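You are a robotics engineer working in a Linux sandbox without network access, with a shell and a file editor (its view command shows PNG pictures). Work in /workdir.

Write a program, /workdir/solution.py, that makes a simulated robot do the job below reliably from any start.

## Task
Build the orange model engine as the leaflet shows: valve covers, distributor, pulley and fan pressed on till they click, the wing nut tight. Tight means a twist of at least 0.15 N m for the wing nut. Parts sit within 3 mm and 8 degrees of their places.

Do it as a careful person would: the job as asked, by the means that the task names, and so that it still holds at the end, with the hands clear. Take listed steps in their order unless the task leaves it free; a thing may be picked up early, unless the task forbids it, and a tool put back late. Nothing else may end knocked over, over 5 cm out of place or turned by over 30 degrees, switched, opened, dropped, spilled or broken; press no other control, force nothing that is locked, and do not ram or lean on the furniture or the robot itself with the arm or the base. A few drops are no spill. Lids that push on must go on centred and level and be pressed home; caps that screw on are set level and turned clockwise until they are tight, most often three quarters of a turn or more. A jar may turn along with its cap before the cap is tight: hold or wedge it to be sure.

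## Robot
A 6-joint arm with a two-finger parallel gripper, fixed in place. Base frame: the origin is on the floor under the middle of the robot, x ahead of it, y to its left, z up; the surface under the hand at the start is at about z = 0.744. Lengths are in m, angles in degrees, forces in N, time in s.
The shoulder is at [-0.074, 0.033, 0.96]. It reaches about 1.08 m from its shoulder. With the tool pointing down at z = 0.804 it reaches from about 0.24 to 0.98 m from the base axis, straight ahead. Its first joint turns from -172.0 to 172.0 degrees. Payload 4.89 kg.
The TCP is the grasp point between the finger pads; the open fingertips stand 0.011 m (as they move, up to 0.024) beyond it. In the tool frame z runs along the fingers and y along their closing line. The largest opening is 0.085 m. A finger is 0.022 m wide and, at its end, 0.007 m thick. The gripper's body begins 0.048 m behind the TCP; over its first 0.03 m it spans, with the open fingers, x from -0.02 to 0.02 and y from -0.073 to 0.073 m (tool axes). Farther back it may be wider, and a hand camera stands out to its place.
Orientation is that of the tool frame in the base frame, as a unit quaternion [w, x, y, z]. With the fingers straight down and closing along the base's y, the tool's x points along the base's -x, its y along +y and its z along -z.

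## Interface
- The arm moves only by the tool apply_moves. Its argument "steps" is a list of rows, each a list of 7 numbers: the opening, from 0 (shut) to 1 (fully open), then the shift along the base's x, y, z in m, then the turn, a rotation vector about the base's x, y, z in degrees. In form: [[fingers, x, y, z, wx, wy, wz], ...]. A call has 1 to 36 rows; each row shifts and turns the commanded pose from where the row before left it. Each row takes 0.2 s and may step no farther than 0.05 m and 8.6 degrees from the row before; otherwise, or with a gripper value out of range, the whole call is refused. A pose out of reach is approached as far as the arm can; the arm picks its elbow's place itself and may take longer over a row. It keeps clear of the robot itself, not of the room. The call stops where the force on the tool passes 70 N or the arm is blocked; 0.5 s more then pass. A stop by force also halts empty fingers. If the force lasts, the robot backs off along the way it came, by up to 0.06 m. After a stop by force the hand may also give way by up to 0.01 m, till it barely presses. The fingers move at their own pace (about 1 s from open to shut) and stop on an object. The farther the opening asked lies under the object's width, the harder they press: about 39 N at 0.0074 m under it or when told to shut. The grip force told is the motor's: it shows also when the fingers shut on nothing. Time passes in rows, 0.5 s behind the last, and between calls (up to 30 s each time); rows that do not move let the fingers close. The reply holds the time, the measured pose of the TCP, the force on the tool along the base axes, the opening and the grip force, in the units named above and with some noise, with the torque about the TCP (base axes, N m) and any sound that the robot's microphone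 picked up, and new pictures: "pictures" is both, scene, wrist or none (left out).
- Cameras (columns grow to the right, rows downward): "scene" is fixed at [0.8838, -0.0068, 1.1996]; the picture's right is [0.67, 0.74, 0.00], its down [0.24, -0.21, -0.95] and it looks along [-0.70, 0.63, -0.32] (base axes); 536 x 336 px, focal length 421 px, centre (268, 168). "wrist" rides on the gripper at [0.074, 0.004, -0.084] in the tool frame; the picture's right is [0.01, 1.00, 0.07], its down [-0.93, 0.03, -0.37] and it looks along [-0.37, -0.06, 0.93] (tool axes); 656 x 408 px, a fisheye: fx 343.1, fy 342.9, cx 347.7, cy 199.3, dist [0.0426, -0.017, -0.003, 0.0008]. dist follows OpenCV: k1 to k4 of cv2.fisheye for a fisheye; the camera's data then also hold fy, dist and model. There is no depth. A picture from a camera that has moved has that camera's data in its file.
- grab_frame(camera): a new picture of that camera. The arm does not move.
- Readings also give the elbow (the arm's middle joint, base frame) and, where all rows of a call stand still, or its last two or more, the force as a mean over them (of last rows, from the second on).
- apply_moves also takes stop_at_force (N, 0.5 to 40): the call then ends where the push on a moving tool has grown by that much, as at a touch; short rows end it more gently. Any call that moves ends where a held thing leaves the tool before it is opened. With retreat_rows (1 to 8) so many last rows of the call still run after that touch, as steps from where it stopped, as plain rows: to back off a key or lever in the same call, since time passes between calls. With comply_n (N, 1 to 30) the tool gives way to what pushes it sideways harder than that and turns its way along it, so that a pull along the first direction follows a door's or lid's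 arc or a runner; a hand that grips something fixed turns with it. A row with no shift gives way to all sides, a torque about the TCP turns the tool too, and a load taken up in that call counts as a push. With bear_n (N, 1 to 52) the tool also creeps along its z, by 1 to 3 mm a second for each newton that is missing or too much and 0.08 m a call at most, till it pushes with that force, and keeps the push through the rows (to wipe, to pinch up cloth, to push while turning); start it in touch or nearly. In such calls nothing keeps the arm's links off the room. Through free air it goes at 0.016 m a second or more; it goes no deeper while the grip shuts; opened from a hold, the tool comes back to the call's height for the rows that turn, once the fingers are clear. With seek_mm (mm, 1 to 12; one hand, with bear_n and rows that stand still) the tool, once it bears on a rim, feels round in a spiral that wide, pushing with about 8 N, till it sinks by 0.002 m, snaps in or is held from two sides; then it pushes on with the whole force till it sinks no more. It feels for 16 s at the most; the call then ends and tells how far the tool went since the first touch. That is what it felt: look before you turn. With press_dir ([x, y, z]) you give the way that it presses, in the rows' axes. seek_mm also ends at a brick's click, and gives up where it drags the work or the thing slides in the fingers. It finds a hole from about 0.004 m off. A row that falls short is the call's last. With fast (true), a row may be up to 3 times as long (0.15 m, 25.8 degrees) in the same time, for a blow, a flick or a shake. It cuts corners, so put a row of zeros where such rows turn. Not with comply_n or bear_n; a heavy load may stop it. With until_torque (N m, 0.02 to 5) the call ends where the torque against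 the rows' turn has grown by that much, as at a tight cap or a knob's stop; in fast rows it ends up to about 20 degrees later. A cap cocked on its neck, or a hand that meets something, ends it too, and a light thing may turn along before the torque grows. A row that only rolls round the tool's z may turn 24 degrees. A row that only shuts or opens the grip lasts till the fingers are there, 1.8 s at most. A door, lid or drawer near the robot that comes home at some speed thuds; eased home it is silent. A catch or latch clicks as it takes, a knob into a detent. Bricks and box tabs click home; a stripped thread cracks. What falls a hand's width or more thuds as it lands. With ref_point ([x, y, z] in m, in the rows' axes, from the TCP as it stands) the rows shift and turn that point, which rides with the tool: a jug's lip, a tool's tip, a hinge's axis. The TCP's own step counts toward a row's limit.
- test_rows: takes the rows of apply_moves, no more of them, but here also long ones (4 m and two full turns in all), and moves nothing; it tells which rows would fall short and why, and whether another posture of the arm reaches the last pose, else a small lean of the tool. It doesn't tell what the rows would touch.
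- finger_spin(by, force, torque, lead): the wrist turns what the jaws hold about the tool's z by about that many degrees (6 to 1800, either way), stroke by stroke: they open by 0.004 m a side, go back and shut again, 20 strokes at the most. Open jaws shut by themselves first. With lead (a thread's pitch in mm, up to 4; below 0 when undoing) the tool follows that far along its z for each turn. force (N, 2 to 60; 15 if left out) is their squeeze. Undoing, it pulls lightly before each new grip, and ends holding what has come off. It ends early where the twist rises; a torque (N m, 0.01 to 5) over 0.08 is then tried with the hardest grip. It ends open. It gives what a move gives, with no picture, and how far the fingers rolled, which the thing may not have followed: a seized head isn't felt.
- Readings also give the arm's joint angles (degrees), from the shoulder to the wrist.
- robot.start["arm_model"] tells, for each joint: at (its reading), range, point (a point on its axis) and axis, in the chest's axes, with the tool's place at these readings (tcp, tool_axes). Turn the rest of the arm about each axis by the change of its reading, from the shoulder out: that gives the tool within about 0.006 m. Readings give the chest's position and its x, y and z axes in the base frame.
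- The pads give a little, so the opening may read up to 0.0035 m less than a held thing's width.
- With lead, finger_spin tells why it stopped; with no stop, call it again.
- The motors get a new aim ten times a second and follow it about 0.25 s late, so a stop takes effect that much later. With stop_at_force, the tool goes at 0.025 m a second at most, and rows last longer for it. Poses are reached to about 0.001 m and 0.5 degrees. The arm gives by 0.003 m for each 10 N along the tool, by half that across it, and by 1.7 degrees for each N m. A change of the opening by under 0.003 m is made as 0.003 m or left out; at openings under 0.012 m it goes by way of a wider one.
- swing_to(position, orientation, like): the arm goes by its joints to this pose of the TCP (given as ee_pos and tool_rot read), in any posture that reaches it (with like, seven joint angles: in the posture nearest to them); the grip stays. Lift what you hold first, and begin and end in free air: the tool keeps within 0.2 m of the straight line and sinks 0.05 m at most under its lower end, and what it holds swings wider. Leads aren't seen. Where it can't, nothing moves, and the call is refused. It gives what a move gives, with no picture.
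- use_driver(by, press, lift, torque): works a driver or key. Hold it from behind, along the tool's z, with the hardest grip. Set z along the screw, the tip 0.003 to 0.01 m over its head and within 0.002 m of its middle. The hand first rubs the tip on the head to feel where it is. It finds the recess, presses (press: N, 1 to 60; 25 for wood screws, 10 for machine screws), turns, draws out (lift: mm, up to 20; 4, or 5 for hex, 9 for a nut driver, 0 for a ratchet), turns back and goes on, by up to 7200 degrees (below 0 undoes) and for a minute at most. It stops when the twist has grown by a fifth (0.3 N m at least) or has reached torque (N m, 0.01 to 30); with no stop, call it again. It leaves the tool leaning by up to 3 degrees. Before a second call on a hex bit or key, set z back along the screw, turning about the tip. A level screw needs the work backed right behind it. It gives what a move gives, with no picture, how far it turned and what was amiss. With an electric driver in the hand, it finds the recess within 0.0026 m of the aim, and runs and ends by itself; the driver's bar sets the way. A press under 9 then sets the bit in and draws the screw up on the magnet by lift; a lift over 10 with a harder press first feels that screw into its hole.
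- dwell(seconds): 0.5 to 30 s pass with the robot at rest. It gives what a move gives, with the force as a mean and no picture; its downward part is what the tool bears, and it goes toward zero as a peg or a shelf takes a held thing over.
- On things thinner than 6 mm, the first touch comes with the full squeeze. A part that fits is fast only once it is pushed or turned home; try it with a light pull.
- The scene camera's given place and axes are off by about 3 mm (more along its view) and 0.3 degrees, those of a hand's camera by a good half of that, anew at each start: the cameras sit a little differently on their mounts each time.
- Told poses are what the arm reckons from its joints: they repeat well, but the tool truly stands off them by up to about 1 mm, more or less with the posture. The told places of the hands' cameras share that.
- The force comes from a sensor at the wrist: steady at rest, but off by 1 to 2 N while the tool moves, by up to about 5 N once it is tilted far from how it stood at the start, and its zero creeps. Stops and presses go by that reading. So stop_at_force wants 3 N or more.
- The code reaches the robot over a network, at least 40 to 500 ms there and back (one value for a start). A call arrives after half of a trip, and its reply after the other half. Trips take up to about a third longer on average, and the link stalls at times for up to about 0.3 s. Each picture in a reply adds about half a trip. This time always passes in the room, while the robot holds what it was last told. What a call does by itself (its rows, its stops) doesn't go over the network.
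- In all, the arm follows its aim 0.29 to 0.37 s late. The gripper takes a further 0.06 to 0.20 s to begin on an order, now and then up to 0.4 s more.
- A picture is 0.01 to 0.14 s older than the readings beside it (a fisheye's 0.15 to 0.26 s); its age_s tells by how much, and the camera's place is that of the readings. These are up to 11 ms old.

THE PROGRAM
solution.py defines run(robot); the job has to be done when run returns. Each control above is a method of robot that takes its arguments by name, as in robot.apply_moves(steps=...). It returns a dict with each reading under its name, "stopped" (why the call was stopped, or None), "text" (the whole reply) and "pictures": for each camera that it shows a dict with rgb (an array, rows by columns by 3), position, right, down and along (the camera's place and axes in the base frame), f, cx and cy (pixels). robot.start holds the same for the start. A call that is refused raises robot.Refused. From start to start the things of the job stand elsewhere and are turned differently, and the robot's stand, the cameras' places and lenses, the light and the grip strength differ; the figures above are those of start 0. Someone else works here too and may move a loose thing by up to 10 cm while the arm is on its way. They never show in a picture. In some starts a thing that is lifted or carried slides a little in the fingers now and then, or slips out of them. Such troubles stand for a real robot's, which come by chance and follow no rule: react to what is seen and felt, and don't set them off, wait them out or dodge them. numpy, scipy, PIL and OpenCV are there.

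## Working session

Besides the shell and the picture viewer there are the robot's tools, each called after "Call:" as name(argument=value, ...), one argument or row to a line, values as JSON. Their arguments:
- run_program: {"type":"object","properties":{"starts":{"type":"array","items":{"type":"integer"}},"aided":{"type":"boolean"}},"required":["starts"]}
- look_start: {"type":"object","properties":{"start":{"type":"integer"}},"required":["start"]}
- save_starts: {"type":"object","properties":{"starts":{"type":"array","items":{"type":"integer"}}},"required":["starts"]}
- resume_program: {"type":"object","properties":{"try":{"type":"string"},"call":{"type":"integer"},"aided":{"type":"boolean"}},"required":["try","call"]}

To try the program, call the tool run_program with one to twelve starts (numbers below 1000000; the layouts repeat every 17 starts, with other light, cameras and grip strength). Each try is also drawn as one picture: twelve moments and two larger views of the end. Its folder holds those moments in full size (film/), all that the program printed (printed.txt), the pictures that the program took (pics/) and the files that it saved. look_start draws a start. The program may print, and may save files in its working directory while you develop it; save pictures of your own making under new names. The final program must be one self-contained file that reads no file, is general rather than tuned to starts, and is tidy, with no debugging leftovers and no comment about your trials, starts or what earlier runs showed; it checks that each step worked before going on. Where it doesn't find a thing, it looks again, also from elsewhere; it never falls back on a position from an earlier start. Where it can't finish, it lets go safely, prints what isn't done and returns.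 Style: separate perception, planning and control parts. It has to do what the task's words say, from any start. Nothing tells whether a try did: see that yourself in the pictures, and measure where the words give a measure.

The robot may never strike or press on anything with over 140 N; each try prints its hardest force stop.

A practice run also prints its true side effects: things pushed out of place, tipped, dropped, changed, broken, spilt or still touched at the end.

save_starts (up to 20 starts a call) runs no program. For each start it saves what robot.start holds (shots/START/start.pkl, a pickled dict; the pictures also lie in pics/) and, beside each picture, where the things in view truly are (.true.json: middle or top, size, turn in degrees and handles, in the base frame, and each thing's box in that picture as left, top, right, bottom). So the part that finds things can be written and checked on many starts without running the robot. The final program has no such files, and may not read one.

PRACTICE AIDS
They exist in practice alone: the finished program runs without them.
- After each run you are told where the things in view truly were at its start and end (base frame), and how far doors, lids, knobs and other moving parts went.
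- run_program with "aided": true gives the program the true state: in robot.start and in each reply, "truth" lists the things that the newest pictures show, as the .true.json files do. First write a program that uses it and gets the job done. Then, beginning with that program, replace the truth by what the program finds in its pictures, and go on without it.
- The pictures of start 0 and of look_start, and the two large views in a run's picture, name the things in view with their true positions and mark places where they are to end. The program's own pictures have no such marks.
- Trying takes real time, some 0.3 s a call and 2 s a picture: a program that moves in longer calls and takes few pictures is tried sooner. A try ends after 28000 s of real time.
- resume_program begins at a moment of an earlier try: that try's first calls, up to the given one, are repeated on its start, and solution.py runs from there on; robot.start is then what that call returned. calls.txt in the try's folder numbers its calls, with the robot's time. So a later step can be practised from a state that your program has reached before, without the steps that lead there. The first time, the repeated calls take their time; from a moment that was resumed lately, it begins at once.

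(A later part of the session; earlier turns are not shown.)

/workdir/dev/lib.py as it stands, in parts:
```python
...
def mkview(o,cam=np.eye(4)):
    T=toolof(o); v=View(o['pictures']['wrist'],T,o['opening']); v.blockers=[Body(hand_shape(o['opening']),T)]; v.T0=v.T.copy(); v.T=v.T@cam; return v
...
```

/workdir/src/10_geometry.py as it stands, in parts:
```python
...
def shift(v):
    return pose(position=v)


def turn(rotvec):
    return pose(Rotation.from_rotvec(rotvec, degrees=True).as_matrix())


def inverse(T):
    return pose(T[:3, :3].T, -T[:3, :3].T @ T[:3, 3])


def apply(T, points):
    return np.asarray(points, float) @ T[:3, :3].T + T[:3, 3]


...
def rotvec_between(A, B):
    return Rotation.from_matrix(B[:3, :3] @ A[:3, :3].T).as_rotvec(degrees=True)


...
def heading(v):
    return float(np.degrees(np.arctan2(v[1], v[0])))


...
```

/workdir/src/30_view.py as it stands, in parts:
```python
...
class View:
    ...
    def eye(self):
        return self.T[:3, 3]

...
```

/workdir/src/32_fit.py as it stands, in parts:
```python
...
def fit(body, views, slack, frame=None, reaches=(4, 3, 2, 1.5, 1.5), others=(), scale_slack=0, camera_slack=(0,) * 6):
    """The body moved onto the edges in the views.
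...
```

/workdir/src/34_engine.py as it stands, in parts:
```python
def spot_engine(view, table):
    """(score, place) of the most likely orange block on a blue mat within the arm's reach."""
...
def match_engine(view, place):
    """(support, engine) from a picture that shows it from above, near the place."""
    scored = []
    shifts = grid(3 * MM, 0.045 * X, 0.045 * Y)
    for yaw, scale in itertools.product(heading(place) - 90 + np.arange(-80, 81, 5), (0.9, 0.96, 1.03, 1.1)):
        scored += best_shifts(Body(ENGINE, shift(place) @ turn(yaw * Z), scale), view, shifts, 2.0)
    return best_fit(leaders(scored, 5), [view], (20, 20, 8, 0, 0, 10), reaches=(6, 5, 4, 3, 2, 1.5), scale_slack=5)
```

Call:
run_program(
  starts=[0,1,2,3,4,5,6,7,8,9,10,11],
  aided=true,
)

```text
start 0: the program ran to its end; ended at 44 s after 21 calls; force stops 0; side effects: none; picture: runs/007_start0/film.png
truly, at the start (base frame, m): intake manifold middle [0.119, 0.578, 0.757], turned -53.0 degrees; carburetor middle [0.145, 0.66, 0.757], turned 25.0 degrees; round air cleaner middle [0.043, 0.653, 0.754], turned -61.0 degrees; distributor middle [0.411, 0.679, 0.755], turned -38.0 degrees; finned valve cover middle [0.243, 0.494, 0.754], turned -143.0 degrees; finned valve cover middle [0.378, 0.447, 0.754], turned 87.0 degrees; crank pulley middle [0.449, 0.624, 0.753], turned 51.0 degrees; cooling fan middle [0.438, 0.522, 0.759], turned 157.0 degrees; wing nut middle [0.485, 0.473, 0.753], turned -148.0 degrees; boxed car middle [-0.059, 0.711, 0.758], turned 104.0 degrees
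truly, at the end (base frame, m): intake manifold middle [0.119, 0.578, 0.757], turned -53.0 degrees; carburetor middle [0.145, 0.66, 0.757], turned 25.0 degrees; round air cleaner middle [0.043, 0.653, 0.754], turned -61.0 degrees; distributor middle [0.411, 0.679, 0.755], turned -38.0 degrees; finned valve cover middle [0.243, 0.494, 0.754], turned -143.0 degrees; finned valve cover middle [0.378, 0.447, 0.754], turned 87.0 degrees; crank pulley middle [0.449, 0.624, 0.753], turned 51.0 degrees; cooling fan middle [0.438, 0.522, 0.759], turned 157.0 degrees; wing nut middle [0.485, 0.473, 0.753], turned -148.0 degrees; model engine leaflet middle [0.373, 0.839, 0.877], turned -5.0 degrees; boxed car middle [-0.059, 0.711, 0.758], turned 104.0 degrees
truly, parts that move: flat teal box right side turns from 90 (shut) to 0 (open) degrees: 0 at the start, 0 to 0 on the way, 0 at the end; flat teal box right front ear turns from 90 (shut) to 0 (open) degrees: -0 at the start, -0 to -0 on the way, -0 at the end; flat teal box right back ear turns from 90 (shut) to 0 (open) degrees: 0 at the start, 0 to 0 on the way, 0 at the end
[(0.65, array([-0.003, -0.015, -0.001])), (0.64, array([ 0.021, -0.015, -0.001]))] 0.73 1.0527503824248639

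start 1: the program ran to its end; ended at 41 s after 21 calls; force stops 0; side effects: none; picture: runs/007_start1/film.png
truly, at the start (base frame, m): intake manifold middle [0.398, 0.623, 0.757], turned -44.0 degrees; carburetor middle [0.725, 0.278, 0.758], turned 29.0 degrees; round air cleaner middle [0.424, 0.366, 0.755], turned -140.0 degrees; distributor middle [0.669, 0.16, 0.756], turned -57.0 degrees; finned valve cover middle [0.648, 0.319, 0.755], turned -175.0 degrees; finned valve cover middle [0.714, 0.411, 0.755], turned -152.0 degrees; crank pulley middle [0.432, 0.437, 0.754], turned 44.0 degrees; cooling fan middle [0.828, 0.359, 0.76], turned 126.0 degrees; wing nut middle [0.482, 0.611, 0.754], turned -97.0 degrees
truly, at the end (base frame, m): intake manifold middle [0.398, 0.623, 0.757], turned -44.0 degrees; carburetor middle [0.725, 0.278, 0.758], turned 29.0 degrees; round air cleaner middle [0.424, 0.366, 0.755], turned -140.0 degrees; distributor middle [0.669, 0.16, 0.756], turned -57.0 degrees; finned valve cover middle [0.648, 0.319, 0.755], turned -175.0 degrees; finned valve cover middle [0.714, 0.411, 0.755], turned -152.0 degrees; crank pulley middle [0.432, 0.437, 0.754], turned 44.0 degrees; cooling fan middle [0.828, 0.359, 0.76], turned 126.0 degrees; wing nut middle [0.482, 0.611, 0.754], turned -97.0 degrees; model engine leaflet middle [0.719, 0.604, 0.878], turned -35.0 degrees; boxed car middle [0.235, 0.657, 0.759], turned 1.0 degrees
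truly, parts that move: flat teal box right side turns from 90 (shut) to 0 (open) degrees: 0 at the start, 0 to 0 on the way, 0 at the end; flat teal box right front ear turns from 90 (shut) to 0 (open) degrees: -0 at the start, -0 to -0 on the way, -0 at the end; flat teal box right back ear turns from 90 (shut) to 0 (open) degrees: 0 at the start, 0 to 0 on the way, 0 at the end
[(0.76, array([-0.001, -0.015,  0.002])), (0.67, array([-0.013, -0.003,  0.002]))] 0.72 0.9934974059032827

start 2: the program ran to its end; ended at 45 s after 21 calls; force stops 0; side effects: none; picture: runs/007_start2/film.png
truly, at the start (base frame, m): intake manifold middle [0.409, 0.457, 0.756], turned -133.0 degrees; carburetor middle [0.785, 0.36, 0.756], turned 171.0 degrees; round air cleaner middle [0.39, 0.666, 0.753], turned -56.0 degrees; distributor middle [0.719, 0.252, 0.754], turned -57.0 degrees; finned valve cover middle [0.441, 0.56, 0.753], turned -93.0 degrees; finned valve cover middle [0.762, 0.436, 0.753], turned -54.0 degrees; crank pulley middle [0.847, 0.426, 0.752], turned -141.0 degrees; cooling fan middle [0.576, 0.339, 0.758], turned 44.0 degrees; wing nut middle [0.711, 0.547, 0.752], turned 164.0 degrees
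truly, at the end (base frame, m): intake manifold middle [0.409, 0.457, 0.756], turned -133.0 degrees; carburetor middle [0.785, 0.36, 0.756], turned 171.0 degrees; round air cleaner middle [0.39, 0.666, 0.753], turned -56.0 degrees; distributor middle [0.719, 0.252, 0.754], turned -57.0 degrees; finned valve cover middle [0.441, 0.56, 0.753], turned -93.0 degrees; finned valve cover middle [0.762, 0.436, 0.753], turned -54.0 degrees; crank pulley middle [0.847, 0.426, 0.752], turned -141.0 degrees; cooling fan middle [0.576, 0.339, 0.758], turned 44.0 degrees; wing nut middle [0.711, 0.547, 0.752], turned 164.0 degrees; model engine leaflet middle [0.764, 0.666, 0.876], turned -37.0 degrees; boxed car middle [0.336, 0.734, 0.758], turned 36.0 degrees
truly, parts that move: flat teal box right side turns from 90 (shut) to 0 (open) degrees: 0 at the start, 0 to 0 on the way, 0 at the end; flat teal box right front ear turns from 90 (shut) to 0 (open) degrees: -0 at the start, -0 to -0 on the way, -0 at the end; flat teal box right back ear turns from 90 (shut) to 0 (open) degrees: 0 at the start, 0 to 0 on the way, 0 at the end
[(0.67, array([-0.023, -0.024,  0.001])), (0.62, array([ 0.025, -0.012,  0.001]))] 0.72 1.081636548219122

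start 3: the program ran to its end; ended at 40 s after 21 calls; force stops 0; side effects: none; picture: runs/007_start3/film.png
truly, at the start (base frame, m): intake manifold middle [0.397, 0.47, 0.747], turned 145.0 degrees; carburetor middle [0.509, 0.437, 0.747], turned 60.0 degrees; round air cleaner middle [0.527, 0.585, 0.745], turned -15.0 degrees; distributor middle [0.302, 0.425, 0.746], turned 38.0 degrees; finned valve cover middle [0.018, 0.54, 0.744], turned 72.0 degrees; finned valve cover middle [0.418, 0.583, 0.744], turned -81.0 degrees; crank pulley middle [0.423, 0.387, 0.744], turned -93.0 degrees; cooling fan middle [0.189, 0.447, 0.749], turned 1.0 degrees; wing nut middle [0.161, 0.605, 0.744], turned -47.0 degrees
truly, at the end (base frame, m): intake manifold middle [0.397, 0.47, 0.747], turned 145.0 degrees; carburetor middle [0.509, 0.437, 0.747], turned 60.0 degrees; round air cleaner middle [0.527, 0.585, 0.745], turned -15.0 degrees; distributor middle [0.302, 0.425, 0.746], turned 38.0 degrees; finned valve cover middle [0.018, 0.54, 0.744], turned 72.0 degrees; finned valve cover middle [0.418, 0.583, 0.744], turned -81.0 degrees; crank pulley middle [0.423, 0.387, 0.744], turned -93.0 degrees; cooling fan middle [0.189, 0.447, 0.749], turned 1.0 degrees; wing nut middle [0.161, 0.605, 0.744], turned -47.0 degrees; model engine leaflet middle [0.332, 0.801, 0.868], turned -11.0 degrees; boxed car middle [-0.125, 0.671, 0.755], turned 122.0 degrees
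truly, parts that move: flat teal box right side turns from 90 (shut) to 0 (open) degrees: 0 at the start, 0 to 0 on the way, 0 at the end; flat teal box right front ear turns from 90 (shut) to 0 (open) degrees: -0 at the start, -0 to -0 on the way, -0 at the end; flat teal box right back ear turns from 90 (shut) to 0 (open) degrees: 0 at the start, 0 to 0 on the way, 0 at the end
[(0.73, array([ 0.012, -0.054,  0.001])), (0.06, array([ 0.168, -0.294,  0.001]))] 0.76 0.9330887506152066

start 4: the program ran to its end; ended at 41 s after 19 calls; force stops 0; side effects: none; picture: runs/007_start4/film.png
truly, at the start (base frame, m): intake manifold middle [0.908, -0.196, 0.759], turned -48.0 degrees; carburetor middle [0.732, -0.231, 0.759], turned 35.0 degrees; round air cleaner middle [0.642, 0.061, 0.757], turned -5.0 degrees; distributor middle [0.685, -0.155, 0.758], turned -97.0 degrees; finned valve cover middle [0.748, 0.054, 0.756], turned -94.0 degrees; finned valve cover middle [0.826, 0.164, 0.756], turned 178.0 degrees; crank pulley middle [0.898, -0.077, 0.755], turned 23.0 degrees; cooling fan middle [0.802, -0.348, 0.762], turned 20.0 degrees; wing nut middle [0.63, -0.069, 0.756], turned -139.0 degrees
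truly, at the end (base frame, m): intake manifold middle [0.908, -0.196, 0.759], turned -48.0 degrees; carburetor middle [0.732, -0.231, 0.759], turned 35.0 degrees; round air cleaner middle [0.642, 0.061, 0.757], turned -5.0 degrees; distributor middle [0.685, -0.155, 0.758], turned -97.0 degrees; finned valve cover middle [0.748, 0.054, 0.756], turned -94.0 degrees; finned valve cover middle [0.826, 0.164, 0.756], turned 178.0 degrees; crank pulley middle [0.898, -0.077, 0.755], turned 23.0 degrees; cooling fan middle [0.802, -0.348, 0.762], turned 20.0 degrees; wing nut middle [0.63, -0.069, 0.756], turned -139.0 degrees; model engine leaflet middle [1.036, -0.034, 0.879], turned -76.0 degrees; boxed car middle [0.733, 0.309, 0.761], turned 56.0 degrees
truly, parts that move: flat teal box right side turns from 90 (shut) to 0 (open) degrees: 0 at the start, 0 to 0 on the way, 0 at the end; flat teal box right front ear turns from 90 (shut) to 0 (open) degrees: -0 at the start, -0 to -0 on the way, -0 at the end; flat teal box right back ear turns from 90 (shut) to 0 (open) degrees: 0 at the start, 0 to 0 on the way, 0 at the end
[(0.64, array([-0.032, -0.03 ,  0.001])), (0.47, array([-0.044,  0.006,  0.001]))] 0.77 1.0837101338446788
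unreachable

start 5: the program ran to its end; ended at 47 s after 21 calls; force stops 0; side effects: none; picture: runs/007_start5/film.png
truly, at the start (base frame, m): intake manifold middle [0.444, 0.408, 0.759], turned -118.0 degrees; carburetor middle [0.353, 0.496, 0.759], turned -173.0 degrees; round air cleaner middle [0.356, 0.409, 0.757], turned -108.0 degrees; distributor middle [0.464, 0.267, 0.757], turned -166.0 degrees; finned valve cover middle [0.477, 0.455, 0.756], turned 49.0 degrees; finned valve cover middle [0.687, 0.228, 0.756], turned 145.0 degrees; crank pulley middle [0.586, 0.17, 0.755], turned -166.0 degrees; cooling fan middle [0.609, 0.302, 0.761], turned -40.0 degrees; wing nut middle [0.655, 0.264, 0.755], turned 119.0 degrees; flat teal box right front ear middle [0.145, 0.652, 0.748], turned to -0.0 degrees (shut 90.0, open 0.0)
truly, at the end (base frame, m): intake manifold middle [0.444, 0.408, 0.759], turned -118.0 degrees; carburetor middle [0.353, 0.496, 0.759], turned -173.0 degrees; round air cleaner middle [0.356, 0.409, 0.757], turned -108.0 degrees; distributor middle [0.464, 0.267, 0.757], turned -166.0 degrees; finned valve cover middle [0.477, 0.455, 0.756], turned 49.0 degrees; finned valve cover middle [0.687, 0.228, 0.756], turned 145.0 degrees; crank pulley middle [0.586, 0.17, 0.755], turned -166.0 degrees; cooling fan middle [0.609, 0.302, 0.761], turned -40.0 degrees; wing nut middle [0.655, 0.264, 0.755], turned 119.0 degrees; model engine leaflet middle [0.684, 0.576, 0.879], turned -41.0 degrees; boxed car middle [0.303, 0.623, 0.76], turned 99.0 degrees
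truly, parts that move: flat teal box right front ear turns from 90 (shut) to 0 (open) degrees: -0 at the start, -0 to -0 on the way, -0 at the end; flat teal box right side turns from 90 (shut) to 0 (open) degrees: 0 at the start, 0 to 0 on the way, 0 at the end; flat teal box right back ear turns from 90 (shut) to 0 (open) degrees: 0 at the start, 0 to 0 on the way, 0 at the end
[(0.55, array([ 0.01 , -0.032,  0.003])), (0.48, array([ 0.01 , -0.02 ,  0.003]))] 0.77 1.0375878726120151

start 6: the program ran to its end; ended at 37 s after 19 calls; force stops 0; side effects: none; picture: runs/007_start6/film.png
truly, at the start (base frame, m): intake manifold middle [0.405, 0.555, 0.758], turned -7.0 degrees; carburetor middle [0.119, 0.575, 0.759], turned -69.0 degrees; round air cleaner middle [0.156, 0.69, 0.756], turned 80.0 degrees; distributor middle [0.55, 0.538, 0.757], turned -99.0 degrees; finned valve cover middle [0.259, 0.703, 0.756], turned -107.0 degrees; finned valve cover middle [0.58, 0.686, 0.756], turned -94.0 degrees; crank pulley middle [0.545, 0.612, 0.755], turned 171.0 degrees; cooling fan middle [0.271, 0.546, 0.761], turned -29.0 degrees; wing nut middle [0.298, 0.608, 0.755], turned 163.0 degrees
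truly, at the end (base frame, m): intake manifold middle [0.405, 0.555, 0.758], turned -7.0 degrees; carburetor middle [0.119, 0.575, 0.759], turned -69.0 degrees; round air cleaner middle [0.156, 0.69, 0.756], turned 80.0 degrees; distributor middle [0.55, 0.538, 0.757], turned -99.0 degrees; finned valve cover middle [0.259, 0.703, 0.756], turned -107.0 degrees; finned valve cover middle [0.58, 0.686, 0.756], turned -94.0 degrees; crank pulley middle [0.545, 0.612, 0.755], turned 171.0 degrees; cooling fan middle [0.271, 0.546, 0.761], turned -29.0 degrees; wing nut middle [0.298, 0.608, 0.755], turned 163.0 degrees; model engine leaflet middle [0.435, 0.907, 0.878], turned -7.0 degrees; boxed car middle [0.017, 0.691, 0.763], turned 31.0 degrees
truly, parts that move: flat teal box right side turns from 90 (shut) to 0 (open) degrees: 0 at the start, 0 to 0 on the way, 0 at the end; flat teal box right front ear turns from 90 (shut) to 0 (open) degrees: -0 at the start, -0 to -0 on the way, -0 at the end; flat teal box right back ear turns from 90 (shut) to 0 (open) degrees: 0 at the start, 0 to 0 on the way, 0 at the end
[(0.58, array([-0.026, -0.007, -0.001])), (0.56, array([ 0.01 , -0.007, -0.001]))] 0.74 1.0561744746023827
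unreachable

start 7: the program ran to its end; ended at 42 s after 21 calls; force stops 0; side effects: none; picture: runs/007_start7/film.png
truly, at the start (base frame, m): intake manifold middle [0.42, 0.619, 0.745], turned 170.0 degrees; carburetor middle [0.286, 0.531, 0.746], turned 98.0 degrees; round air cleaner middle [0.641, 0.37, 0.743], turned 156.0 degrees; distributor middle [0.669, 0.237, 0.744], turned 136.0 degrees; finned valve cover middle [0.387, 0.432, 0.743], turned -145.0 degrees; finned valve cover middle [0.682, 0.459, 0.743], turned -22.0 degrees; crank pulley middle [0.559, 0.589, 0.742], turned 103.0 degrees; cooling fan middle [0.579, 0.268, 0.748], turned 11.0 degrees; wing nut middle [0.743, 0.409, 0.742], turned 83.0 degrees
truly, at the end (base frame, m): intake manifold middle [0.42, 0.619, 0.745], turned 170.0 degrees; carburetor middle [0.286, 0.531, 0.746], turned 98.0 degrees; round air cleaner middle [0.641, 0.37, 0.743], turned 156.0 degrees; distributor middle [0.669, 0.237, 0.744], turned 136.0 degrees; finned valve cover middle [0.387, 0.432, 0.743], turned -145.0 degrees; finned valve cover middle [0.682, 0.459, 0.743], turned -22.0 degrees; crank pulley middle [0.559, 0.589, 0.742], turned 103.0 degrees; cooling fan middle [0.579, 0.268, 0.748], turned 11.0 degrees; wing nut middle [0.743, 0.409, 0.742], turned 83.0 degrees; boxed car middle [0.179, 0.65, 0.747], turned 0.0 degrees; model engine leaflet middle [0.647, 0.693, 0.865], turned -32.0 degrees
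[(0.66, array([ 0.043,  0.016, -0.001])), (0.34, array([ 0.103, -0.032, -0.001]))] 0.27 0.9079118217082395

start 8: the program ran to its end; ended at 39 s after 21 calls; force stops 0; side effects: none; picture: runs/007_start8/film.png
truly, at the start (base frame, m): intake manifold middle [0.038, 0.533, 0.748], turned -89.0 degrees; carburetor middle [0.371, 0.689, 0.748], turned -158.0 degrees; round air cleaner middle [0.31, 0.591, 0.746], turned 122.0 degrees; distributor middle [0.349, 0.55, 0.747], turned 22.0 degrees; finned valve cover middle [-0.008, 0.631, 0.745], turned 99.0 degrees; finned valve cover middle [0.306, 0.691, 0.745], turned 15.0 degrees; crank pulley middle [0.136, 0.481, 0.744], turned 86.0 degrees; cooling fan middle [-0.107, 0.516, 0.749], turned -71.0 degrees; wing nut middle [0.274, 0.547, 0.745], turned 19.0 degrees
truly, at the end (base frame, m): intake manifold middle [0.038, 0.533, 0.748], turned -89.0 degrees; carburetor middle [0.371, 0.689, 0.748], turned -158.0 degrees; round air cleaner middle [0.31, 0.591, 0.746], turned 122.0 degrees; distributor middle [0.349, 0.55, 0.747], turned 22.0 degrees; finned valve cover middle [-0.008, 0.631, 0.745], turned 99.0 degrees; finned valve cover middle [0.306, 0.691, 0.745], turned 15.0 degrees; crank pulley middle [0.136, 0.481, 0.744], turned 86.0 degrees; cooling fan middle [-0.107, 0.516, 0.749], turned -71.0 degrees; wing nut middle [0.274, 0.547, 0.745], turned 19.0 degrees; model engine leaflet middle [0.137, 0.869, 0.869], turned 10.0 degrees; boxed car middle [-0.191, 0.628, 0.756], turned 132.0 degrees
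truly, parts that move: flat teal box right side turns from 90 (shut) to 0 (open) degrees: 0 at the start, 0 to 0 on the way, 0 at the end; flat teal box right front ear turns from 90 (shut) to 0 (open) degrees: -0 at the start, -0 to -0 on the way, -0 at the end; flat teal box right back ear turns from 90 (shut) to 0 (open) degrees: 0 at the start, 0 to 0 on the way, 0 at the end
[(0.77, array([ 0.037, -0.042,  0.001])), (0.72, array([0.013, 0.006, 0.001]))] 0.7 0.9498116935829962

start 9: the program ran to its end; ended at 43 s after 21 calls; force stops 0; side effects: none; picture: runs/007_start9/film.png
truly, at the start (base frame, m): intake manifold middle [0.462, 0.568, 0.746], turned -67.0 degrees; carburetor middle [0.52, 0.425, 0.747], turned 49.0 degrees; round air cleaner middle [0.427, 0.477, 0.744], turned 101.0 degrees; distributor middle [0.733, 0.277, 0.745], turned 104.0 degrees; finned valve cover middle [0.44, 0.367, 0.744], turned -60.0 degrees; finned valve cover middle [0.818, 0.217, 0.744], turned -94.0 degrees; crank pulley middle [0.499, 0.297, 0.743], turned -159.0 degrees; cooling fan middle [0.503, 0.218, 0.749], turned 3.0 degrees; wing nut middle [0.674, 0.101, 0.743], turned -159.0 degrees
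truly, at the end (base frame, m): intake manifold middle [0.462, 0.568, 0.746], turned -67.0 degrees; carburetor middle [0.52, 0.425, 0.747], turned 49.0 degrees; round air cleaner middle [0.427, 0.477, 0.744], turned 101.0 degrees; distributor middle [0.733, 0.277, 0.745], turned 104.0 degrees; finned valve cover middle [0.44, 0.367, 0.744], turned -60.0 degrees; finned valve cover middle [0.818, 0.217, 0.744], turned -94.0 degrees; crank pulley middle [0.499, 0.297, 0.743], turned -159.0 degrees; cooling fan middle [0.503, 0.218, 0.749], turned 3.0 degrees; wing nut middle [0.674, 0.101, 0.743], turned -159.0 degrees; model engine leaflet middle [0.762, 0.505, 0.867], turned -52.0 degrees; boxed car middle [0.323, 0.637, 0.749], turned 52.0 degrees
truly, parts that move: flat teal box right side turns from 90 (shut) to 0 (open) degrees: 0 at the start, 0 to 0 on the way, 0 at the end; flat teal box right front ear turns from 90 (shut) to 0 (open) degrees: -0 at the start, -0 to -0 on the way, -0 at the end; flat teal box right back ear turns from 90 (shut) to 0 (open) degrees: 0 at the start, 0 to 0 on the way, 0 at the end
[(0.67, array([-0.006, -0.033,  0.001])), (0.4, array([-0.018, -0.045,  0.001]))] 0.64 1.0063518852038584

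start 10: the program ran to its end; ended at 41 s after 19 calls; force stops 0; side effects: none; picture: runs/007_start10/film.png
truly, at the start (base frame, m): intake manifold middle [0.482, 0.572, 0.75], turned -56.0 degrees; carburetor middle [0.616, 0.526, 0.751], turned 28.0 degrees; round air cleaner middle [0.587, 0.599, 0.749], turned 47.0 degrees; distributor middle [0.406, 0.788, 0.749], turned 11.0 degrees; finned valve cover middle [0.312, 0.591, 0.748], turned 18.0 degrees; finned valve cover middle [0.341, 0.728, 0.748], turned 12.0 degrees; crank pulley middle [0.581, 0.704, 0.747], turned 43.0 degrees; cooling fan middle [0.532, 0.534, 0.753], turned 155.0 degrees; wing nut middle [0.126, 0.623, 0.746], turned 140.0 degrees
truly, at the end (base frame, m): intake manifold middle [0.482, 0.572, 0.75], turned -56.0 degrees; carburetor middle [0.616, 0.526, 0.751], turned 28.0 degrees; round air cleaner middle [0.587, 0.599, 0.749], turned 47.0 degrees; distributor middle [0.406, 0.788, 0.749], turned 11.0 degrees; finned valve cover middle [0.312, 0.591, 0.748], turned 18.0 degrees; finned valve cover middle [0.341, 0.728, 0.748], turned 12.0 degrees; crank pulley middle [0.581, 0.704, 0.747], turned 43.0 degrees; cooling fan middle [0.532, 0.534, 0.753], turned 155.0 degrees; wing nut middle [0.126, 0.623, 0.746], turned 140.0 degrees; model engine leaflet middle [0.49, 0.91, 0.872], turned -13.0 degrees; boxed car middle [0.043, 0.816, 0.757], turned 26.0 degrees
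truly, parts that move: flat teal box right front ear turns from 90 (shut) to 0 (open) degrees: -0 at the start, -0 to -0 on the way, -0 at the end; flat teal box right side turns from 90 (shut) to 0 (open) degrees: 0 at the start, 0 to 0 on the way, 0 at the end; flat teal box right back ear turns from 90 (shut) to 0 (open) degrees: 0 at the start, 0 to 0 on the way, 0 at the end
[(0.69, array([-0.03 , -0.041, -0.003])), (0.59, array([-0.018, -0.041, -0.003]))] 0.64 0.9396128956810473
unreachable

start 11: the program ran to its end; ended at 39 s after 21 calls; force stops 0; side effects: none; picture: runs/007_start11/film.png
truly, at the start (base frame, m): intake manifold middle [0.658, 0.243, 0.749], turned -147.0 degrees; carburetor middle [0.36, 0.46, 0.75], turned 163.0 degrees; round air cleaner middle [0.537, 0.251, 0.747], turned -55.0 degrees; distributor middle [0.615, 0.339, 0.748], turned -118.0 degrees; finned valve cover middle [0.424, 0.554, 0.747], turned -15.0 degrees; finned valve cover middle [0.312, 0.585, 0.747], turned 173.0 degrees; crank pulley middle [0.339, 0.368, 0.746], turned -128.0 degrees; cooling fan middle [0.703, 0.389, 0.752], turned -133.0 degrees; wing nut middle [0.8, 0.415, 0.745], turned -172.0 degrees
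truly, at the end (base frame, m): intake manifold middle [0.658, 0.243, 0.749], turned -147.0 degrees; carburetor middle [0.36, 0.46, 0.75], turned 163.0 degrees; round air cleaner middle [0.537, 0.251, 0.747], turned -55.0 degrees; distributor middle [0.615, 0.339, 0.748], turned -118.0 degrees; finned valve cover middle [0.424, 0.554, 0.747], turned -15.0 degrees; finned valve cover middle [0.312, 0.585, 0.747], turned 173.0 degrees; crank pulley middle [0.339, 0.368, 0.746], turned -128.0 degrees; cooling fan middle [0.703, 0.389, 0.752], turned -133.0 degrees; wing nut middle [0.8, 0.415, 0.745], turned -172.0 degrees; model engine leaflet middle [0.65, 0.614, 0.869], turned -36.0 degrees; boxed car middle [0.198, 0.626, 0.75], turned 15.0 degrees
truly, parts that move: flat teal box right side turns from 90 (shut) to 0 (open) degrees: 0 at the start, 0 to 0 on the way, 0 at the end; flat teal box right front ear turns from 90 (shut) to 0 (open) degrees: -0 at the start, -0 to -0 on the way, -0 at the end; flat teal box right back ear turns from 90 (shut) to 0 (open) degrees: 0 at the start, 0 to 0 on the way, 0 at the end
[(0.62, array([ 0.019, -0.029, -0.001])), (0.32, array([ 0.007, -0.041, -0.001]))] 0.68 1.0545174351604343
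```

Call:
run_program(
  starts=[12,13,14,15,16],
  aided=true,
)

```text
start 12: the program ran to its end; ended at 45 s after 21 calls; force stops 0; side effects: none; picture: runs/008_start12/film.png
truly, at the start (base frame, m): intake manifold middle [0.517, 0.516, 0.762], turned 110.0 degrees; carburetor middle [0.401, 0.453, 0.763], turned -10.0 degrees; round air cleaner middle [0.443, 0.626, 0.76], turned -175.0 degrees; distributor middle [0.463, 0.435, 0.761], turned 121.0 degrees; finned valve cover middle [0.14, 0.507, 0.759], turned 71.0 degrees; finned valve cover middle [0.172, 0.625, 0.759], turned 141.0 degrees; crank pulley middle [0.09, 0.653, 0.758], turned 12.0 degrees; cooling fan middle [0.247, 0.448, 0.765], turned -102.0 degrees; wing nut middle [0.482, 0.563, 0.759], turned -69.0 degrees; model engine leaflet middle [0.338, 0.821, 0.882], turned -10.0 degrees
truly, at the end (base frame, m): intake manifold middle [0.517, 0.516, 0.762], turned 110.0 degrees; carburetor middle [0.401, 0.453, 0.763], turned -10.0 degrees; round air cleaner middle [0.443, 0.626, 0.76], turned -175.0 degrees; distributor middle [0.463, 0.435, 0.761], turned 121.0 degrees; finned valve cover middle [0.14, 0.507, 0.759], turned 71.0 degrees; finned valve cover middle [0.172, 0.625, 0.759], turned 141.0 degrees; crank pulley middle [0.09, 0.653, 0.758], turned 12.0 degrees; cooling fan middle [0.247, 0.448, 0.765], turned -102.0 degrees; wing nut middle [0.482, 0.563, 0.759], turned -69.0 degrees; model engine leaflet middle [0.338, 0.821, 0.882], turned -10.0 degrees; boxed car middle [-0.1, 0.608, 0.793], turned 7.0 degrees
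truly, parts that move: flat teal box right side turns from 90 (shut) to 0 (open) degrees: 0 at the start, 0 to 0 on the way, 0 at the end; flat teal box right front ear turns from 90 (shut) to 0 (open) degrees: -0 at the start, -0 to -0 on the way, -0 at the end; flat teal box right back ear turns from 90 (shut) to 0 (open) degrees: 0 at the start, 0 to 0 on the way, 0 at the end
[(0.65, array([-0.018, -0.03 , -0.004])), (0.61, array([ 0.006,  0.03 , -0.004]))] 0.72 1.0933966649551314

start 13: the program ran to its end; ended at 46 s after 21 calls; force stops 0; side effects: none; picture: runs/008_start13/film.png
truly, at the start (base frame, m): intake manifold middle [0.072, -0.663, 0.752], turned 95.0 degrees; carburetor middle [0.048, -0.735, 0.752], turned 55.0 degrees; round air cleaner middle [0.097, -0.789, 0.75], turned -36.0 degrees; distributor middle [0.249, -0.515, 0.751], turned 161.0 degrees; finned valve cover middle [0.144, -0.467, 0.75], turned -48.0 degrees; finned valve cover middle [0.165, -0.739, 0.75], turned -134.0 degrees; crank pulley middle [0.299, -0.658, 0.749], turned -90.0 degrees; cooling fan middle [0.331, -0.546, 0.754], turned 22.0 degrees; wing nut middle [0.235, -0.436, 0.749], turned 92.0 degrees; boxed car middle [0.473, -0.324, 0.755], turned -50.0 degrees; flat teal box right front ear middle [0.505, -0.208, 0.742], turned to -0.0 degrees (shut 90.0, open 0.0); flat teal box right side middle [0.572, -0.272, 0.742], turned to 0.0 degrees (shut 90.0, open 0.0); flat teal box wall top middle [0.557, -0.121, 0.742], turned to -0.0 degrees (shut 90.0, open 0.0); flat teal box inner wall middle [0.539, -0.104, 0.742], turned to 0.0 degrees (shut 90.0, open 0.0); flat teal box front wall middle [0.575, -0.139, 0.742], turned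 to -0.0 degrees (shut 90.0, open 0.0); flat teal box right back ear middle [0.637, -0.335, 0.742], turned to 0.0 degrees (shut 90.0, open 0.0)
truly, at the end (base frame, m): intake manifold middle [0.072, -0.663, 0.752], turned 95.0 degrees; carburetor middle [0.048, -0.735, 0.752], turned 55.0 degrees; round air cleaner middle [0.097, -0.789, 0.75], turned -36.0 degrees; distributor middle [0.249, -0.515, 0.751], turned 161.0 degrees; finned valve cover middle [0.144, -0.467, 0.75], turned -48.0 degrees; finned valve cover middle [0.165, -0.739, 0.75], turned -134.0 degrees; crank pulley middle [0.299, -0.658, 0.749], turned -90.0 degrees; cooling fan middle [0.331, -0.546, 0.754], turned 22.0 degrees; wing nut middle [0.235, -0.436, 0.749], turned 92.0 degrees; model engine leaflet middle [0.391, -0.781, 0.873], turned -134.0 degrees; boxed car middle [0.473, -0.324, 0.755], turned -50.0 degrees
truly, parts that move: flat teal box right front ear turns from 90 (shut) to 0 (open) degrees: -0 at the start, -0 to -0 on the way, -0 at the end; flat teal box right side turns from 90 (shut) to 0 (open) degrees: 0 at the start, 0 to 0 on the way, 0 at the end; flat teal box wall top turns from 90 (shut) to 0 (open) degrees: -0 at the start, -0 to -0 on the way, -0 at the end; flat teal box inner wall turns from 90 (shut) to 0 (open) degrees: 0 at the start, 0 to 0 on the way, 0 at the end; flat teal box front wall turns from 90 (shut) to 0 (open) degrees: -0 at the start, -0 to -0 on the way, -0 at the end; flat teal box right back ear turns from 90 (shut) to 0 (open) degrees: 0 at the start, 0 to 0 on the way, 0 at the end
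[(0.6, array([-0.044,  0.017, -0.001])), (0.29, array([ 0.448,  0.509, -0.001]))] 0.71 0.9197594930480207

start 14: the program ran to its end; ended at 46 s after 21 calls; force stops 0; side effects: none; picture: runs/008_start14/film.png
truly, at the start (base frame, m): intake manifold middle [0.092, 0.475, 0.754], turned 59.0 degrees; carburetor middle [-0.047, 0.575, 0.755], turned -11.0 degrees; round air cleaner middle [0.426, 0.655, 0.752], turned -83.0 degrees; distributor middle [0.369, 0.49, 0.753], turned -66.0 degrees; finned valve cover middle [0.086, 0.674, 0.752], turned 157.0 degrees; finned valve cover middle [0.354, 0.601, 0.752], turned -177.0 degrees; crank pulley middle [0.07, 0.565, 0.751], turned -54.0 degrees; cooling fan middle [0.447, 0.559, 0.756], turned 57.0 degrees; wing nut middle [0.299, 0.494, 0.751], turned 38.0 degrees
truly, at the end (base frame, m): intake manifold middle [0.092, 0.475, 0.754], turned 59.0 degrees; carburetor middle [-0.047, 0.575, 0.755], turned -11.0 degrees; round air cleaner middle [0.426, 0.655, 0.752], turned -83.0 degrees; distributor middle [0.369, 0.49, 0.753], turned -66.0 degrees; finned valve cover middle [0.086, 0.674, 0.752], turned 157.0 degrees; finned valve cover middle [0.354, 0.601, 0.752], turned -177.0 degrees; crank pulley middle [0.07, 0.565, 0.751], turned -54.0 degrees; cooling fan middle [0.447, 0.559, 0.756], turned 57.0 degrees; wing nut middle [0.299, 0.494, 0.751], turned 38.0 degrees; model engine leaflet middle [0.182, 0.84, 0.876], turned 4.0 degrees; boxed car middle [-0.221, 0.618, 0.76], turned 142.0 degrees
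truly, parts that move: flat teal box right side turns from 90 (shut) to 0 (open) degrees: 0 at the start, 0 to 0 on the way, 0 at the end; flat teal box right front ear turns from 90 (shut) to 0 (open) degrees: -0 at the start, -0 to -0 on the way, -0 at the end; flat teal box right back ear turns from 90 (shut) to 0 (open) degrees: 0 at the start, 0 to 0 on the way, 0 at the end
[(0.71, array([-0.04 , -0.057,  0.001])), (0.08, array([ 0.284, -0.225,  0.001]))] 0.71 0.9307554450515553

start 15: the program ran to its end; ended at 42 s after 19 calls; force stops 0; side effects: none; picture: runs/008_start15/film.png
truly, at the start (base frame, m): intake manifold middle [0.403, 0.433, 0.746], turned 69.0 degrees; carburetor middle [0.79, 0.394, 0.746], turned -43.0 degrees; round air cleaner middle [0.831, 0.335, 0.743], turned -146.0 degrees; distributor middle [0.9, 0.287, 0.744], turned 107.0 degrees; finned valve cover middle [0.553, 0.511, 0.743], turned 122.0 degrees; finned valve cover middle [0.509, 0.344, 0.743], turned 58.0 degrees; crank pulley middle [0.517, 0.424, 0.742], turned -43.0 degrees; cooling fan middle [0.654, 0.304, 0.748], turned -100.0 degrees; wing nut middle [0.551, 0.36, 0.742], turned 128.0 degrees
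truly, at the end (base frame, m): intake manifold middle [0.403, 0.433, 0.746], turned 69.0 degrees; carburetor middle [0.79, 0.394, 0.746], turned -43.0 degrees; round air cleaner middle [0.831, 0.335, 0.743], turned -146.0 degrees; distributor middle [0.9, 0.287, 0.744], turned 107.0 degrees; finned valve cover middle [0.553, 0.511, 0.743], turned 122.0 degrees; finned valve cover middle [0.509, 0.344, 0.743], turned 58.0 degrees; crank pulley middle [0.517, 0.424, 0.742], turned -43.0 degrees; cooling fan middle [0.654, 0.304, 0.748], turned -100.0 degrees; wing nut middle [0.551, 0.36, 0.742], turned 128.0 degrees; model engine leaflet middle [0.815, 0.595, 0.866], turned -39.0 degrees; boxed car middle [0.375, 0.6, 0.748], turned 54.0 degrees
truly, parts that move: flat teal box right side turns from 90 (shut) to 0 (open) degrees: 0 at the start, 0 to 0 on the way, 0 at the end; flat teal box right front ear turns from 90 (shut) to 0 (open) degrees: -0 at the start, -0 to -0 on the way, -0 at the end; flat teal box right back ear turns from 90 (shut) to 0 (open) degrees: 0 at the start, 0 to 0 on the way, 0 at the end
[(0.59, array([ 0.005, -0.041, -0.002])), (0.72, array([-0.019, -0.029, -0.002]))] 0.79 0.9897984007266583
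unreachable

start 16: the program ran to its end; ended at 39 s after 19 calls; force stops 0; side effects: none; picture: runs/008_start16/film.png
truly, at the start (base frame, m): intake manifold middle [0.912, 0.265, 0.75], turned 91.0 degrees; carburetor middle [0.603, 0.399, 0.75], turned 109.0 degrees; round air cleaner middle [0.539, 0.326, 0.748], turned 11.0 degrees; distributor middle [0.884, 0.331, 0.748], turned -106.0 degrees; finned valve cover middle [0.531, 0.532, 0.747], turned 42.0 degrees; finned valve cover middle [0.817, 0.347, 0.747], turned -53.0 degrees; crank pulley middle [0.466, 0.502, 0.746], turned 118.0 degrees; cooling fan middle [0.776, 0.27, 0.752], turned 65.0 degrees; wing nut middle [0.62, 0.488, 0.747], turned -143.0 degrees
truly, at the end (base frame, m): intake manifold middle [0.912, 0.265, 0.75], turned 91.0 degrees; carburetor middle [0.603, 0.399, 0.75], turned 109.0 degrees; round air cleaner middle [0.539, 0.326, 0.748], turned 11.0 degrees; distributor middle [0.884, 0.331, 0.748], turned -106.0 degrees; finned valve cover middle [0.531, 0.532, 0.747], turned 42.0 degrees; finned valve cover middle [0.817, 0.347, 0.747], turned -53.0 degrees; crank pulley middle [0.466, 0.502, 0.746], turned 118.0 degrees; cooling fan middle [0.776, 0.27, 0.752], turned 65.0 degrees; wing nut middle [0.62, 0.488, 0.747], turned -143.0 degrees; model engine leaflet middle [0.85, 0.565, 0.871], turned -38.0 degrees; boxed car middle [0.377, 0.642, 0.752], turned 67.0 degrees
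truly, parts that move: flat teal box right side turns from 90 (shut) to 0 (open) degrees: 0 at the start, 0 to 0 on the way, 0 at the end; flat teal box right front ear turns from 90 (shut) to 0 (open) degrees: -0 at the start, -0 to -0 on the way, -0 at the end; flat teal box right back ear turns from 90 (shut) to 0 (open) degrees: 0 at the start, 0 to 0 on the way, 0 at the end
[(0.59, array([-0.047, -0.021,  0.004])), (0.52, array([-0.035, -0.033,  0.004]))] 0.61 0.9691946185294865
unreachable
```

```bash
cd /workdir; cat > tmp/t8.py <<'EOF'
exec(open('dev/lib.py').read())
out={}
for d in sorted(glob.glob('runs/00[78]_start*'),key=lambda s:int(s.split('start')[1])):
    L=pickle.load(open(d+'/log.pkl','rb')); top=mkview(L[1])
    sc,pl=spot_engine(top,0.744); sup,E=match_engine(top,pl)
    vs=[mkview(o) for o in L if o['tag'] in('engine','top','survey')]
    E=fit(E,vs,(20,20,20,0,0,5),reaches=(8,6,4,3),scale_slack=5)
    E=fit(E,vs,(20,20,20,0,0,5),reaches=(4,3,2,1.5,1.5),scale_slack=5,camera_slack=(2,2,3,.4,.4,.4))
    cam=inverse(vs[0].T0)@vs[0].T
    per=[]
    for v in vs[4:]+[mkview(L[-1],cam)]:
        B=fit(E,[v],(2,2,2,0,0,0),reaches=(2,1.5)); per.append((B.T[:3,3]-E.T[:3,3])*1000)
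    per=np.array(per)
    tr={}
    for o in L:
        for t in o['truth']:
            if 'size' in t: tr[(t['name'],tuple(t['centre']))]=t
    tr=list(tr.values()); lf=[t for t in tr if t['name']=='model engine leaflet'][0]
    yaw=heading(E.T[:3,0]); Lf=shift(lf['centre'])@turn(lf['yaw']*Z)
    cov=[t for t in tr if 'cover' in t['name']][0]
    print(d[5:],'sup %.2f'%sup,'s %.3f/%.3f'%(E.scale,cov['size'][1]/.096),'dz %.1f'%((E.T[2,3]-cov['foot_top_z'][0])*1000),'r %.2f'%np.hypot(*E.T[:2,3]),'yaw-az %.0f'%(yaw+90-heading(E.T[:3,3])),'yaw-leaf %.0f'%(yaw-lf['yaw']),'in leaf',apply(inverse(Lf),E.T[:3,3])[:2],'cam',(cam[:3,3]*1000).round(1),rotvec_between(np.eye(4),cam).round(2),'sd',per.std(0).round(2),'again %.2f'%np.linalg.norm(per[-1]-per[-2]))
    out[d]=dict(T=E.T,s=E.scale,cam=cam,truth=tr)
pickle.dump(out,open('tmp/calib.pkl','wb'))
P=np.array([apply(inverse(c['T']),t['centre']) for c in out.values() for t in c['truth'] if max(t['size'])<.11 and 'box' not in t['name'] and 'car' not in t['name'].split()])
print(P.min(0),P.max(0),len(P)); print(set(t['name'] for c in out.values() for t in c['truth']))
print(np.array([apply(inverse(c['T']),t['centre']) for c in out.values() for t in c['truth'] if t['name']=='boxed car']).T)
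EOF
time python3 tmp/t8.py
```

```text
007_start0 sup 0.73 s 1.048/1.052 dz 0.5 r 0.69 yaw-az 20 yaw-leaf -1 in leaf [-0.049 -0.22 ] cam [-3.1 -1.4  0.9] [-0.04  0.08  0.14] sd [0.09 0.12 0.31] again 0.03
007_start1 sup 0.72 s 0.985/0.990 dz 0.2 r 0.72 yaw-az 19 yaw-leaf -0 in leaf [-0.013 -0.229] cam [-0.3  0.4 -1.2] [-0.18  0.09 -0.03] sd [0.11 0.04 0.16] again 0.05
007_start2 sup 0.72 s 1.078/1.083 dz 1.4 r 0.79 yaw-az 15 yaw-leaf -0 in leaf [-0.002 -0.233] cam [ 0.4 -2.2 -0.3] [-0.42  0.1   0.06] sd [0.13 0.13 0.17] again 0.04
007_start3 sup 0.76 s 0.945/0.948 dz 0.2 r 0.64 yaw-az 16 yaw-leaf 0 in leaf [ 0.    -0.234] cam [-0.3 -2.1 -0.8] [-0.11  0.1  -0.03] sd [0.19 0.15 0.19] again 0.15
007_start4 sup 0.77 s 1.076/1.073 dz 0.2 r 0.81 yaw-az 20 yaw-leaf -0 in leaf [-0.002 -0.233] cam [ 0.1 -0.1 -1.3] [ 0.03  0.13 -0.05] sd [0.09 0.19 0.3 ] again 0.06
007_start5 sup 0.41 s 1.022/1.021 dz -1.0 r 0.65 yaw-az 14 yaw-leaf -2 in leaf [ 0.037 -0.253] cam [-0.2 -1.5 -0.9] [-0.17  0.39  0.3 ] sd [0.49 0.32 0.29] again 0.36
007_start6 sup 0.74 s 1.051/1.052 dz 0.6 r 0.79 yaw-az 24 yaw-leaf -0 in leaf [ 0.002 -0.227] cam [ 0.3 -0.1  0.2] [-0.25  0.22 -0.17] sd [0.06 0.14 0.2 ] again 0.06
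007_start7 sup 0.66 s 1.054/1.052 dz -0.3 r 0.72 yaw-az 16 yaw-leaf 1 in leaf [ 0.011 -0.232] cam [ 1.6 -1.6 -1.2] [-0.17  0.13 -0.09] sd [0.25 0.21 0.65] again 0.02
007_start8 sup 0.70 s 0.951/0.948 dz -0.7 r 0.67 yaw-az 26 yaw-leaf 1 in leaf [-0.01  -0.226] cam [ 0.2 -0.8  2.9] [-0.28  0.1   0.16] sd [0.21 0.14 0.31] again 0.01
007_start9 sup 0.28 s 0.927/1.021 dz 20.4 r 0.52 yaw-az -67 yaw-leaf -89 in leaf [ 0.121 -0.432] cam [-0.1 -3.9 -3.4] [-0.54  0.17  0.12] sd [0.21 0.29 0.45] again 0.19
007_start10 sup 0.64 s 0.959/0.958 dz -0.4 r 0.81 yaw-az 20 yaw-leaf 0 in leaf [ 0.002 -0.234] cam [-0.7 -0.4 -1.7] [-0.35  0.22  0.09] sd [0.19 0.12 0.12] again 0.20
007_start11 sup 0.68 s 1.063/1.062 dz 0.3 r 0.67 yaw-az 14 yaw-leaf -0 in leaf [ 0.    -0.234] cam [-1.1 -0.5  3.1] [-0.21 -0.22  0.14] sd [0.14 0.15 0.18] again 0.08
008_start12 sup 0.72 s 1.083/1.083 dz 0.0 r 0.67 yaw-az 19 yaw-leaf 1 in leaf [ 0.019 -0.228] cam [ 0.2 -1.   0.6] [-0.12  0.03 -0.15] sd [0.17 0.13 0.12] again 0.05
008_start13 sup 0.72 s 0.922/0.927 dz 0.1 r 0.66 yaw-az 26 yaw-leaf -0 in leaf [ 0.001 -0.234] cam [-2.2 -1.9  1.7] [-0.29 -0.08  0.16] sd [0.14 0.15 0.24] again 0.10
008_start14 sup 0.71 s 0.925/0.927 dz 0.1 r 0.64 yaw-az 22 yaw-leaf -0 in leaf [-0.002 -0.234] cam [-1.6 -2.8  1.3] [-0.3  -0.05 -0.02] sd [0.06 0.15 0.37] again 0.05
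008_start15 sup 0.79 s 1.011/1.010 dz -0.0 r 0.79 yaw-az 19 yaw-leaf -0 in leaf [ 0.001 -0.234] cam [-1.6 -2.5  0.9] [-0.06  0.05  0.09] sd [0.07 0.11 0.31] again 0.09
008_start16 sup 0.61 s 0.969/0.969 dz 0.4 r 0.80 yaw-az 24 yaw-leaf 0 in leaf [ 0.001 -0.234] cam [-0.6 -1.8  0. ] [-0.16  0.03 -0.07] sd [0.12 0.12 0.18] again 0.05
[-0.297 -0.349 -0.013] [0.259 0.161 0.014] 153
{'cooling fan', 'boxed car', 'distributor', 'crank pulley', 'intake manifold', 'finned valve cover', 'wing nut', 'carburetor', 'round air cleaner', 'model engine leaflet'}
[[-0.37  -0.414 -0.381 -0.424 -0.405 -0.356 -0.39  -0.385 -0.354 -0.179 -0.417 -0.373 -0.414 -0.386 -0.416 -0.346 -0.421]
 [ 0.051 -0.005  0.028  0.02   0.02   0.029 -0.04  -0.048  0.052 -0.491  0.044 -0.022 -0.05  -0.024  0.038 -0.039  0.005]
 [ 0.012  0.012  0.013  0.018  0.013  0.013  0.015  0.013  0.019 -0.007  0.017  0.012  0.042  0.013  0.016  0.013  0.013]]
real	1m15.105s
user	1m13.566s
sys	0m1.369s
```

Call:
save_starts(
  starts=[17,18,19,20,21,22,23,24,25,26,27,28,29,30,31,32,33,34,38,44],
)

```text
shots/17: start.pkl, pics/000_scene.true.json, pics/000_wrist.true.json
shots/18: start.pkl, pics/000_scene.true.json, pics/000_wrist.true.json
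shots/19: start.pkl, pics/000_scene.true.json, pics/000_wrist.true.json
shots/20: start.pkl, pics/000_scene.true.json, pics/000_wrist.true.json
shots/21: start.pkl, pics/000_scene.true.json, pics/000_wrist.true.json
shots/22: start.pkl, pics/000_scene.true.json, pics/000_wrist.true.json
shots/23: start.pkl, pics/000_scene.true.json, pics/000_wrist.true.json
shots/24: start.pkl, pics/000_scene.true.json, pics/000_wrist.true.json
shots/25: start.pkl, pics/000_scene.true.json, pics/000_wrist.true.json
shots/26: start.pkl, pics/000_scene.true.json, pics/000_wrist.true.json
shots/27: start.pkl, pics/000_scene.true.json, pics/000_wrist.true.json
shots/28: start.pkl, pics/000_scene.true.json, pics/000_wrist.true.json
shots/29: start.pkl, pics/000_scene.true.json, pics/000_wrist.true.json
shots/30: start.pkl, pics/000_scene.true.json, pics/000_wrist.true.json
shots/31: start.pkl, pics/000_scene.true.json, pics/000_wrist.true.json
shots/32: start.pkl, pics/000_scene.true.json, pics/000_wrist.true.json
shots/33: start.pkl, pics/000_scene.true.json, pics/000_wrist.true.json
shots/34: start.pkl, pics/000_scene.true.json, pics/000_wrist.true.json
shots/38: start.pkl, pics/000_scene.true.json, pics/000_wrist.true.json
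shots/44: start.pkl, pics/000_scene.true.json, pics/000_wrist.true.json
```

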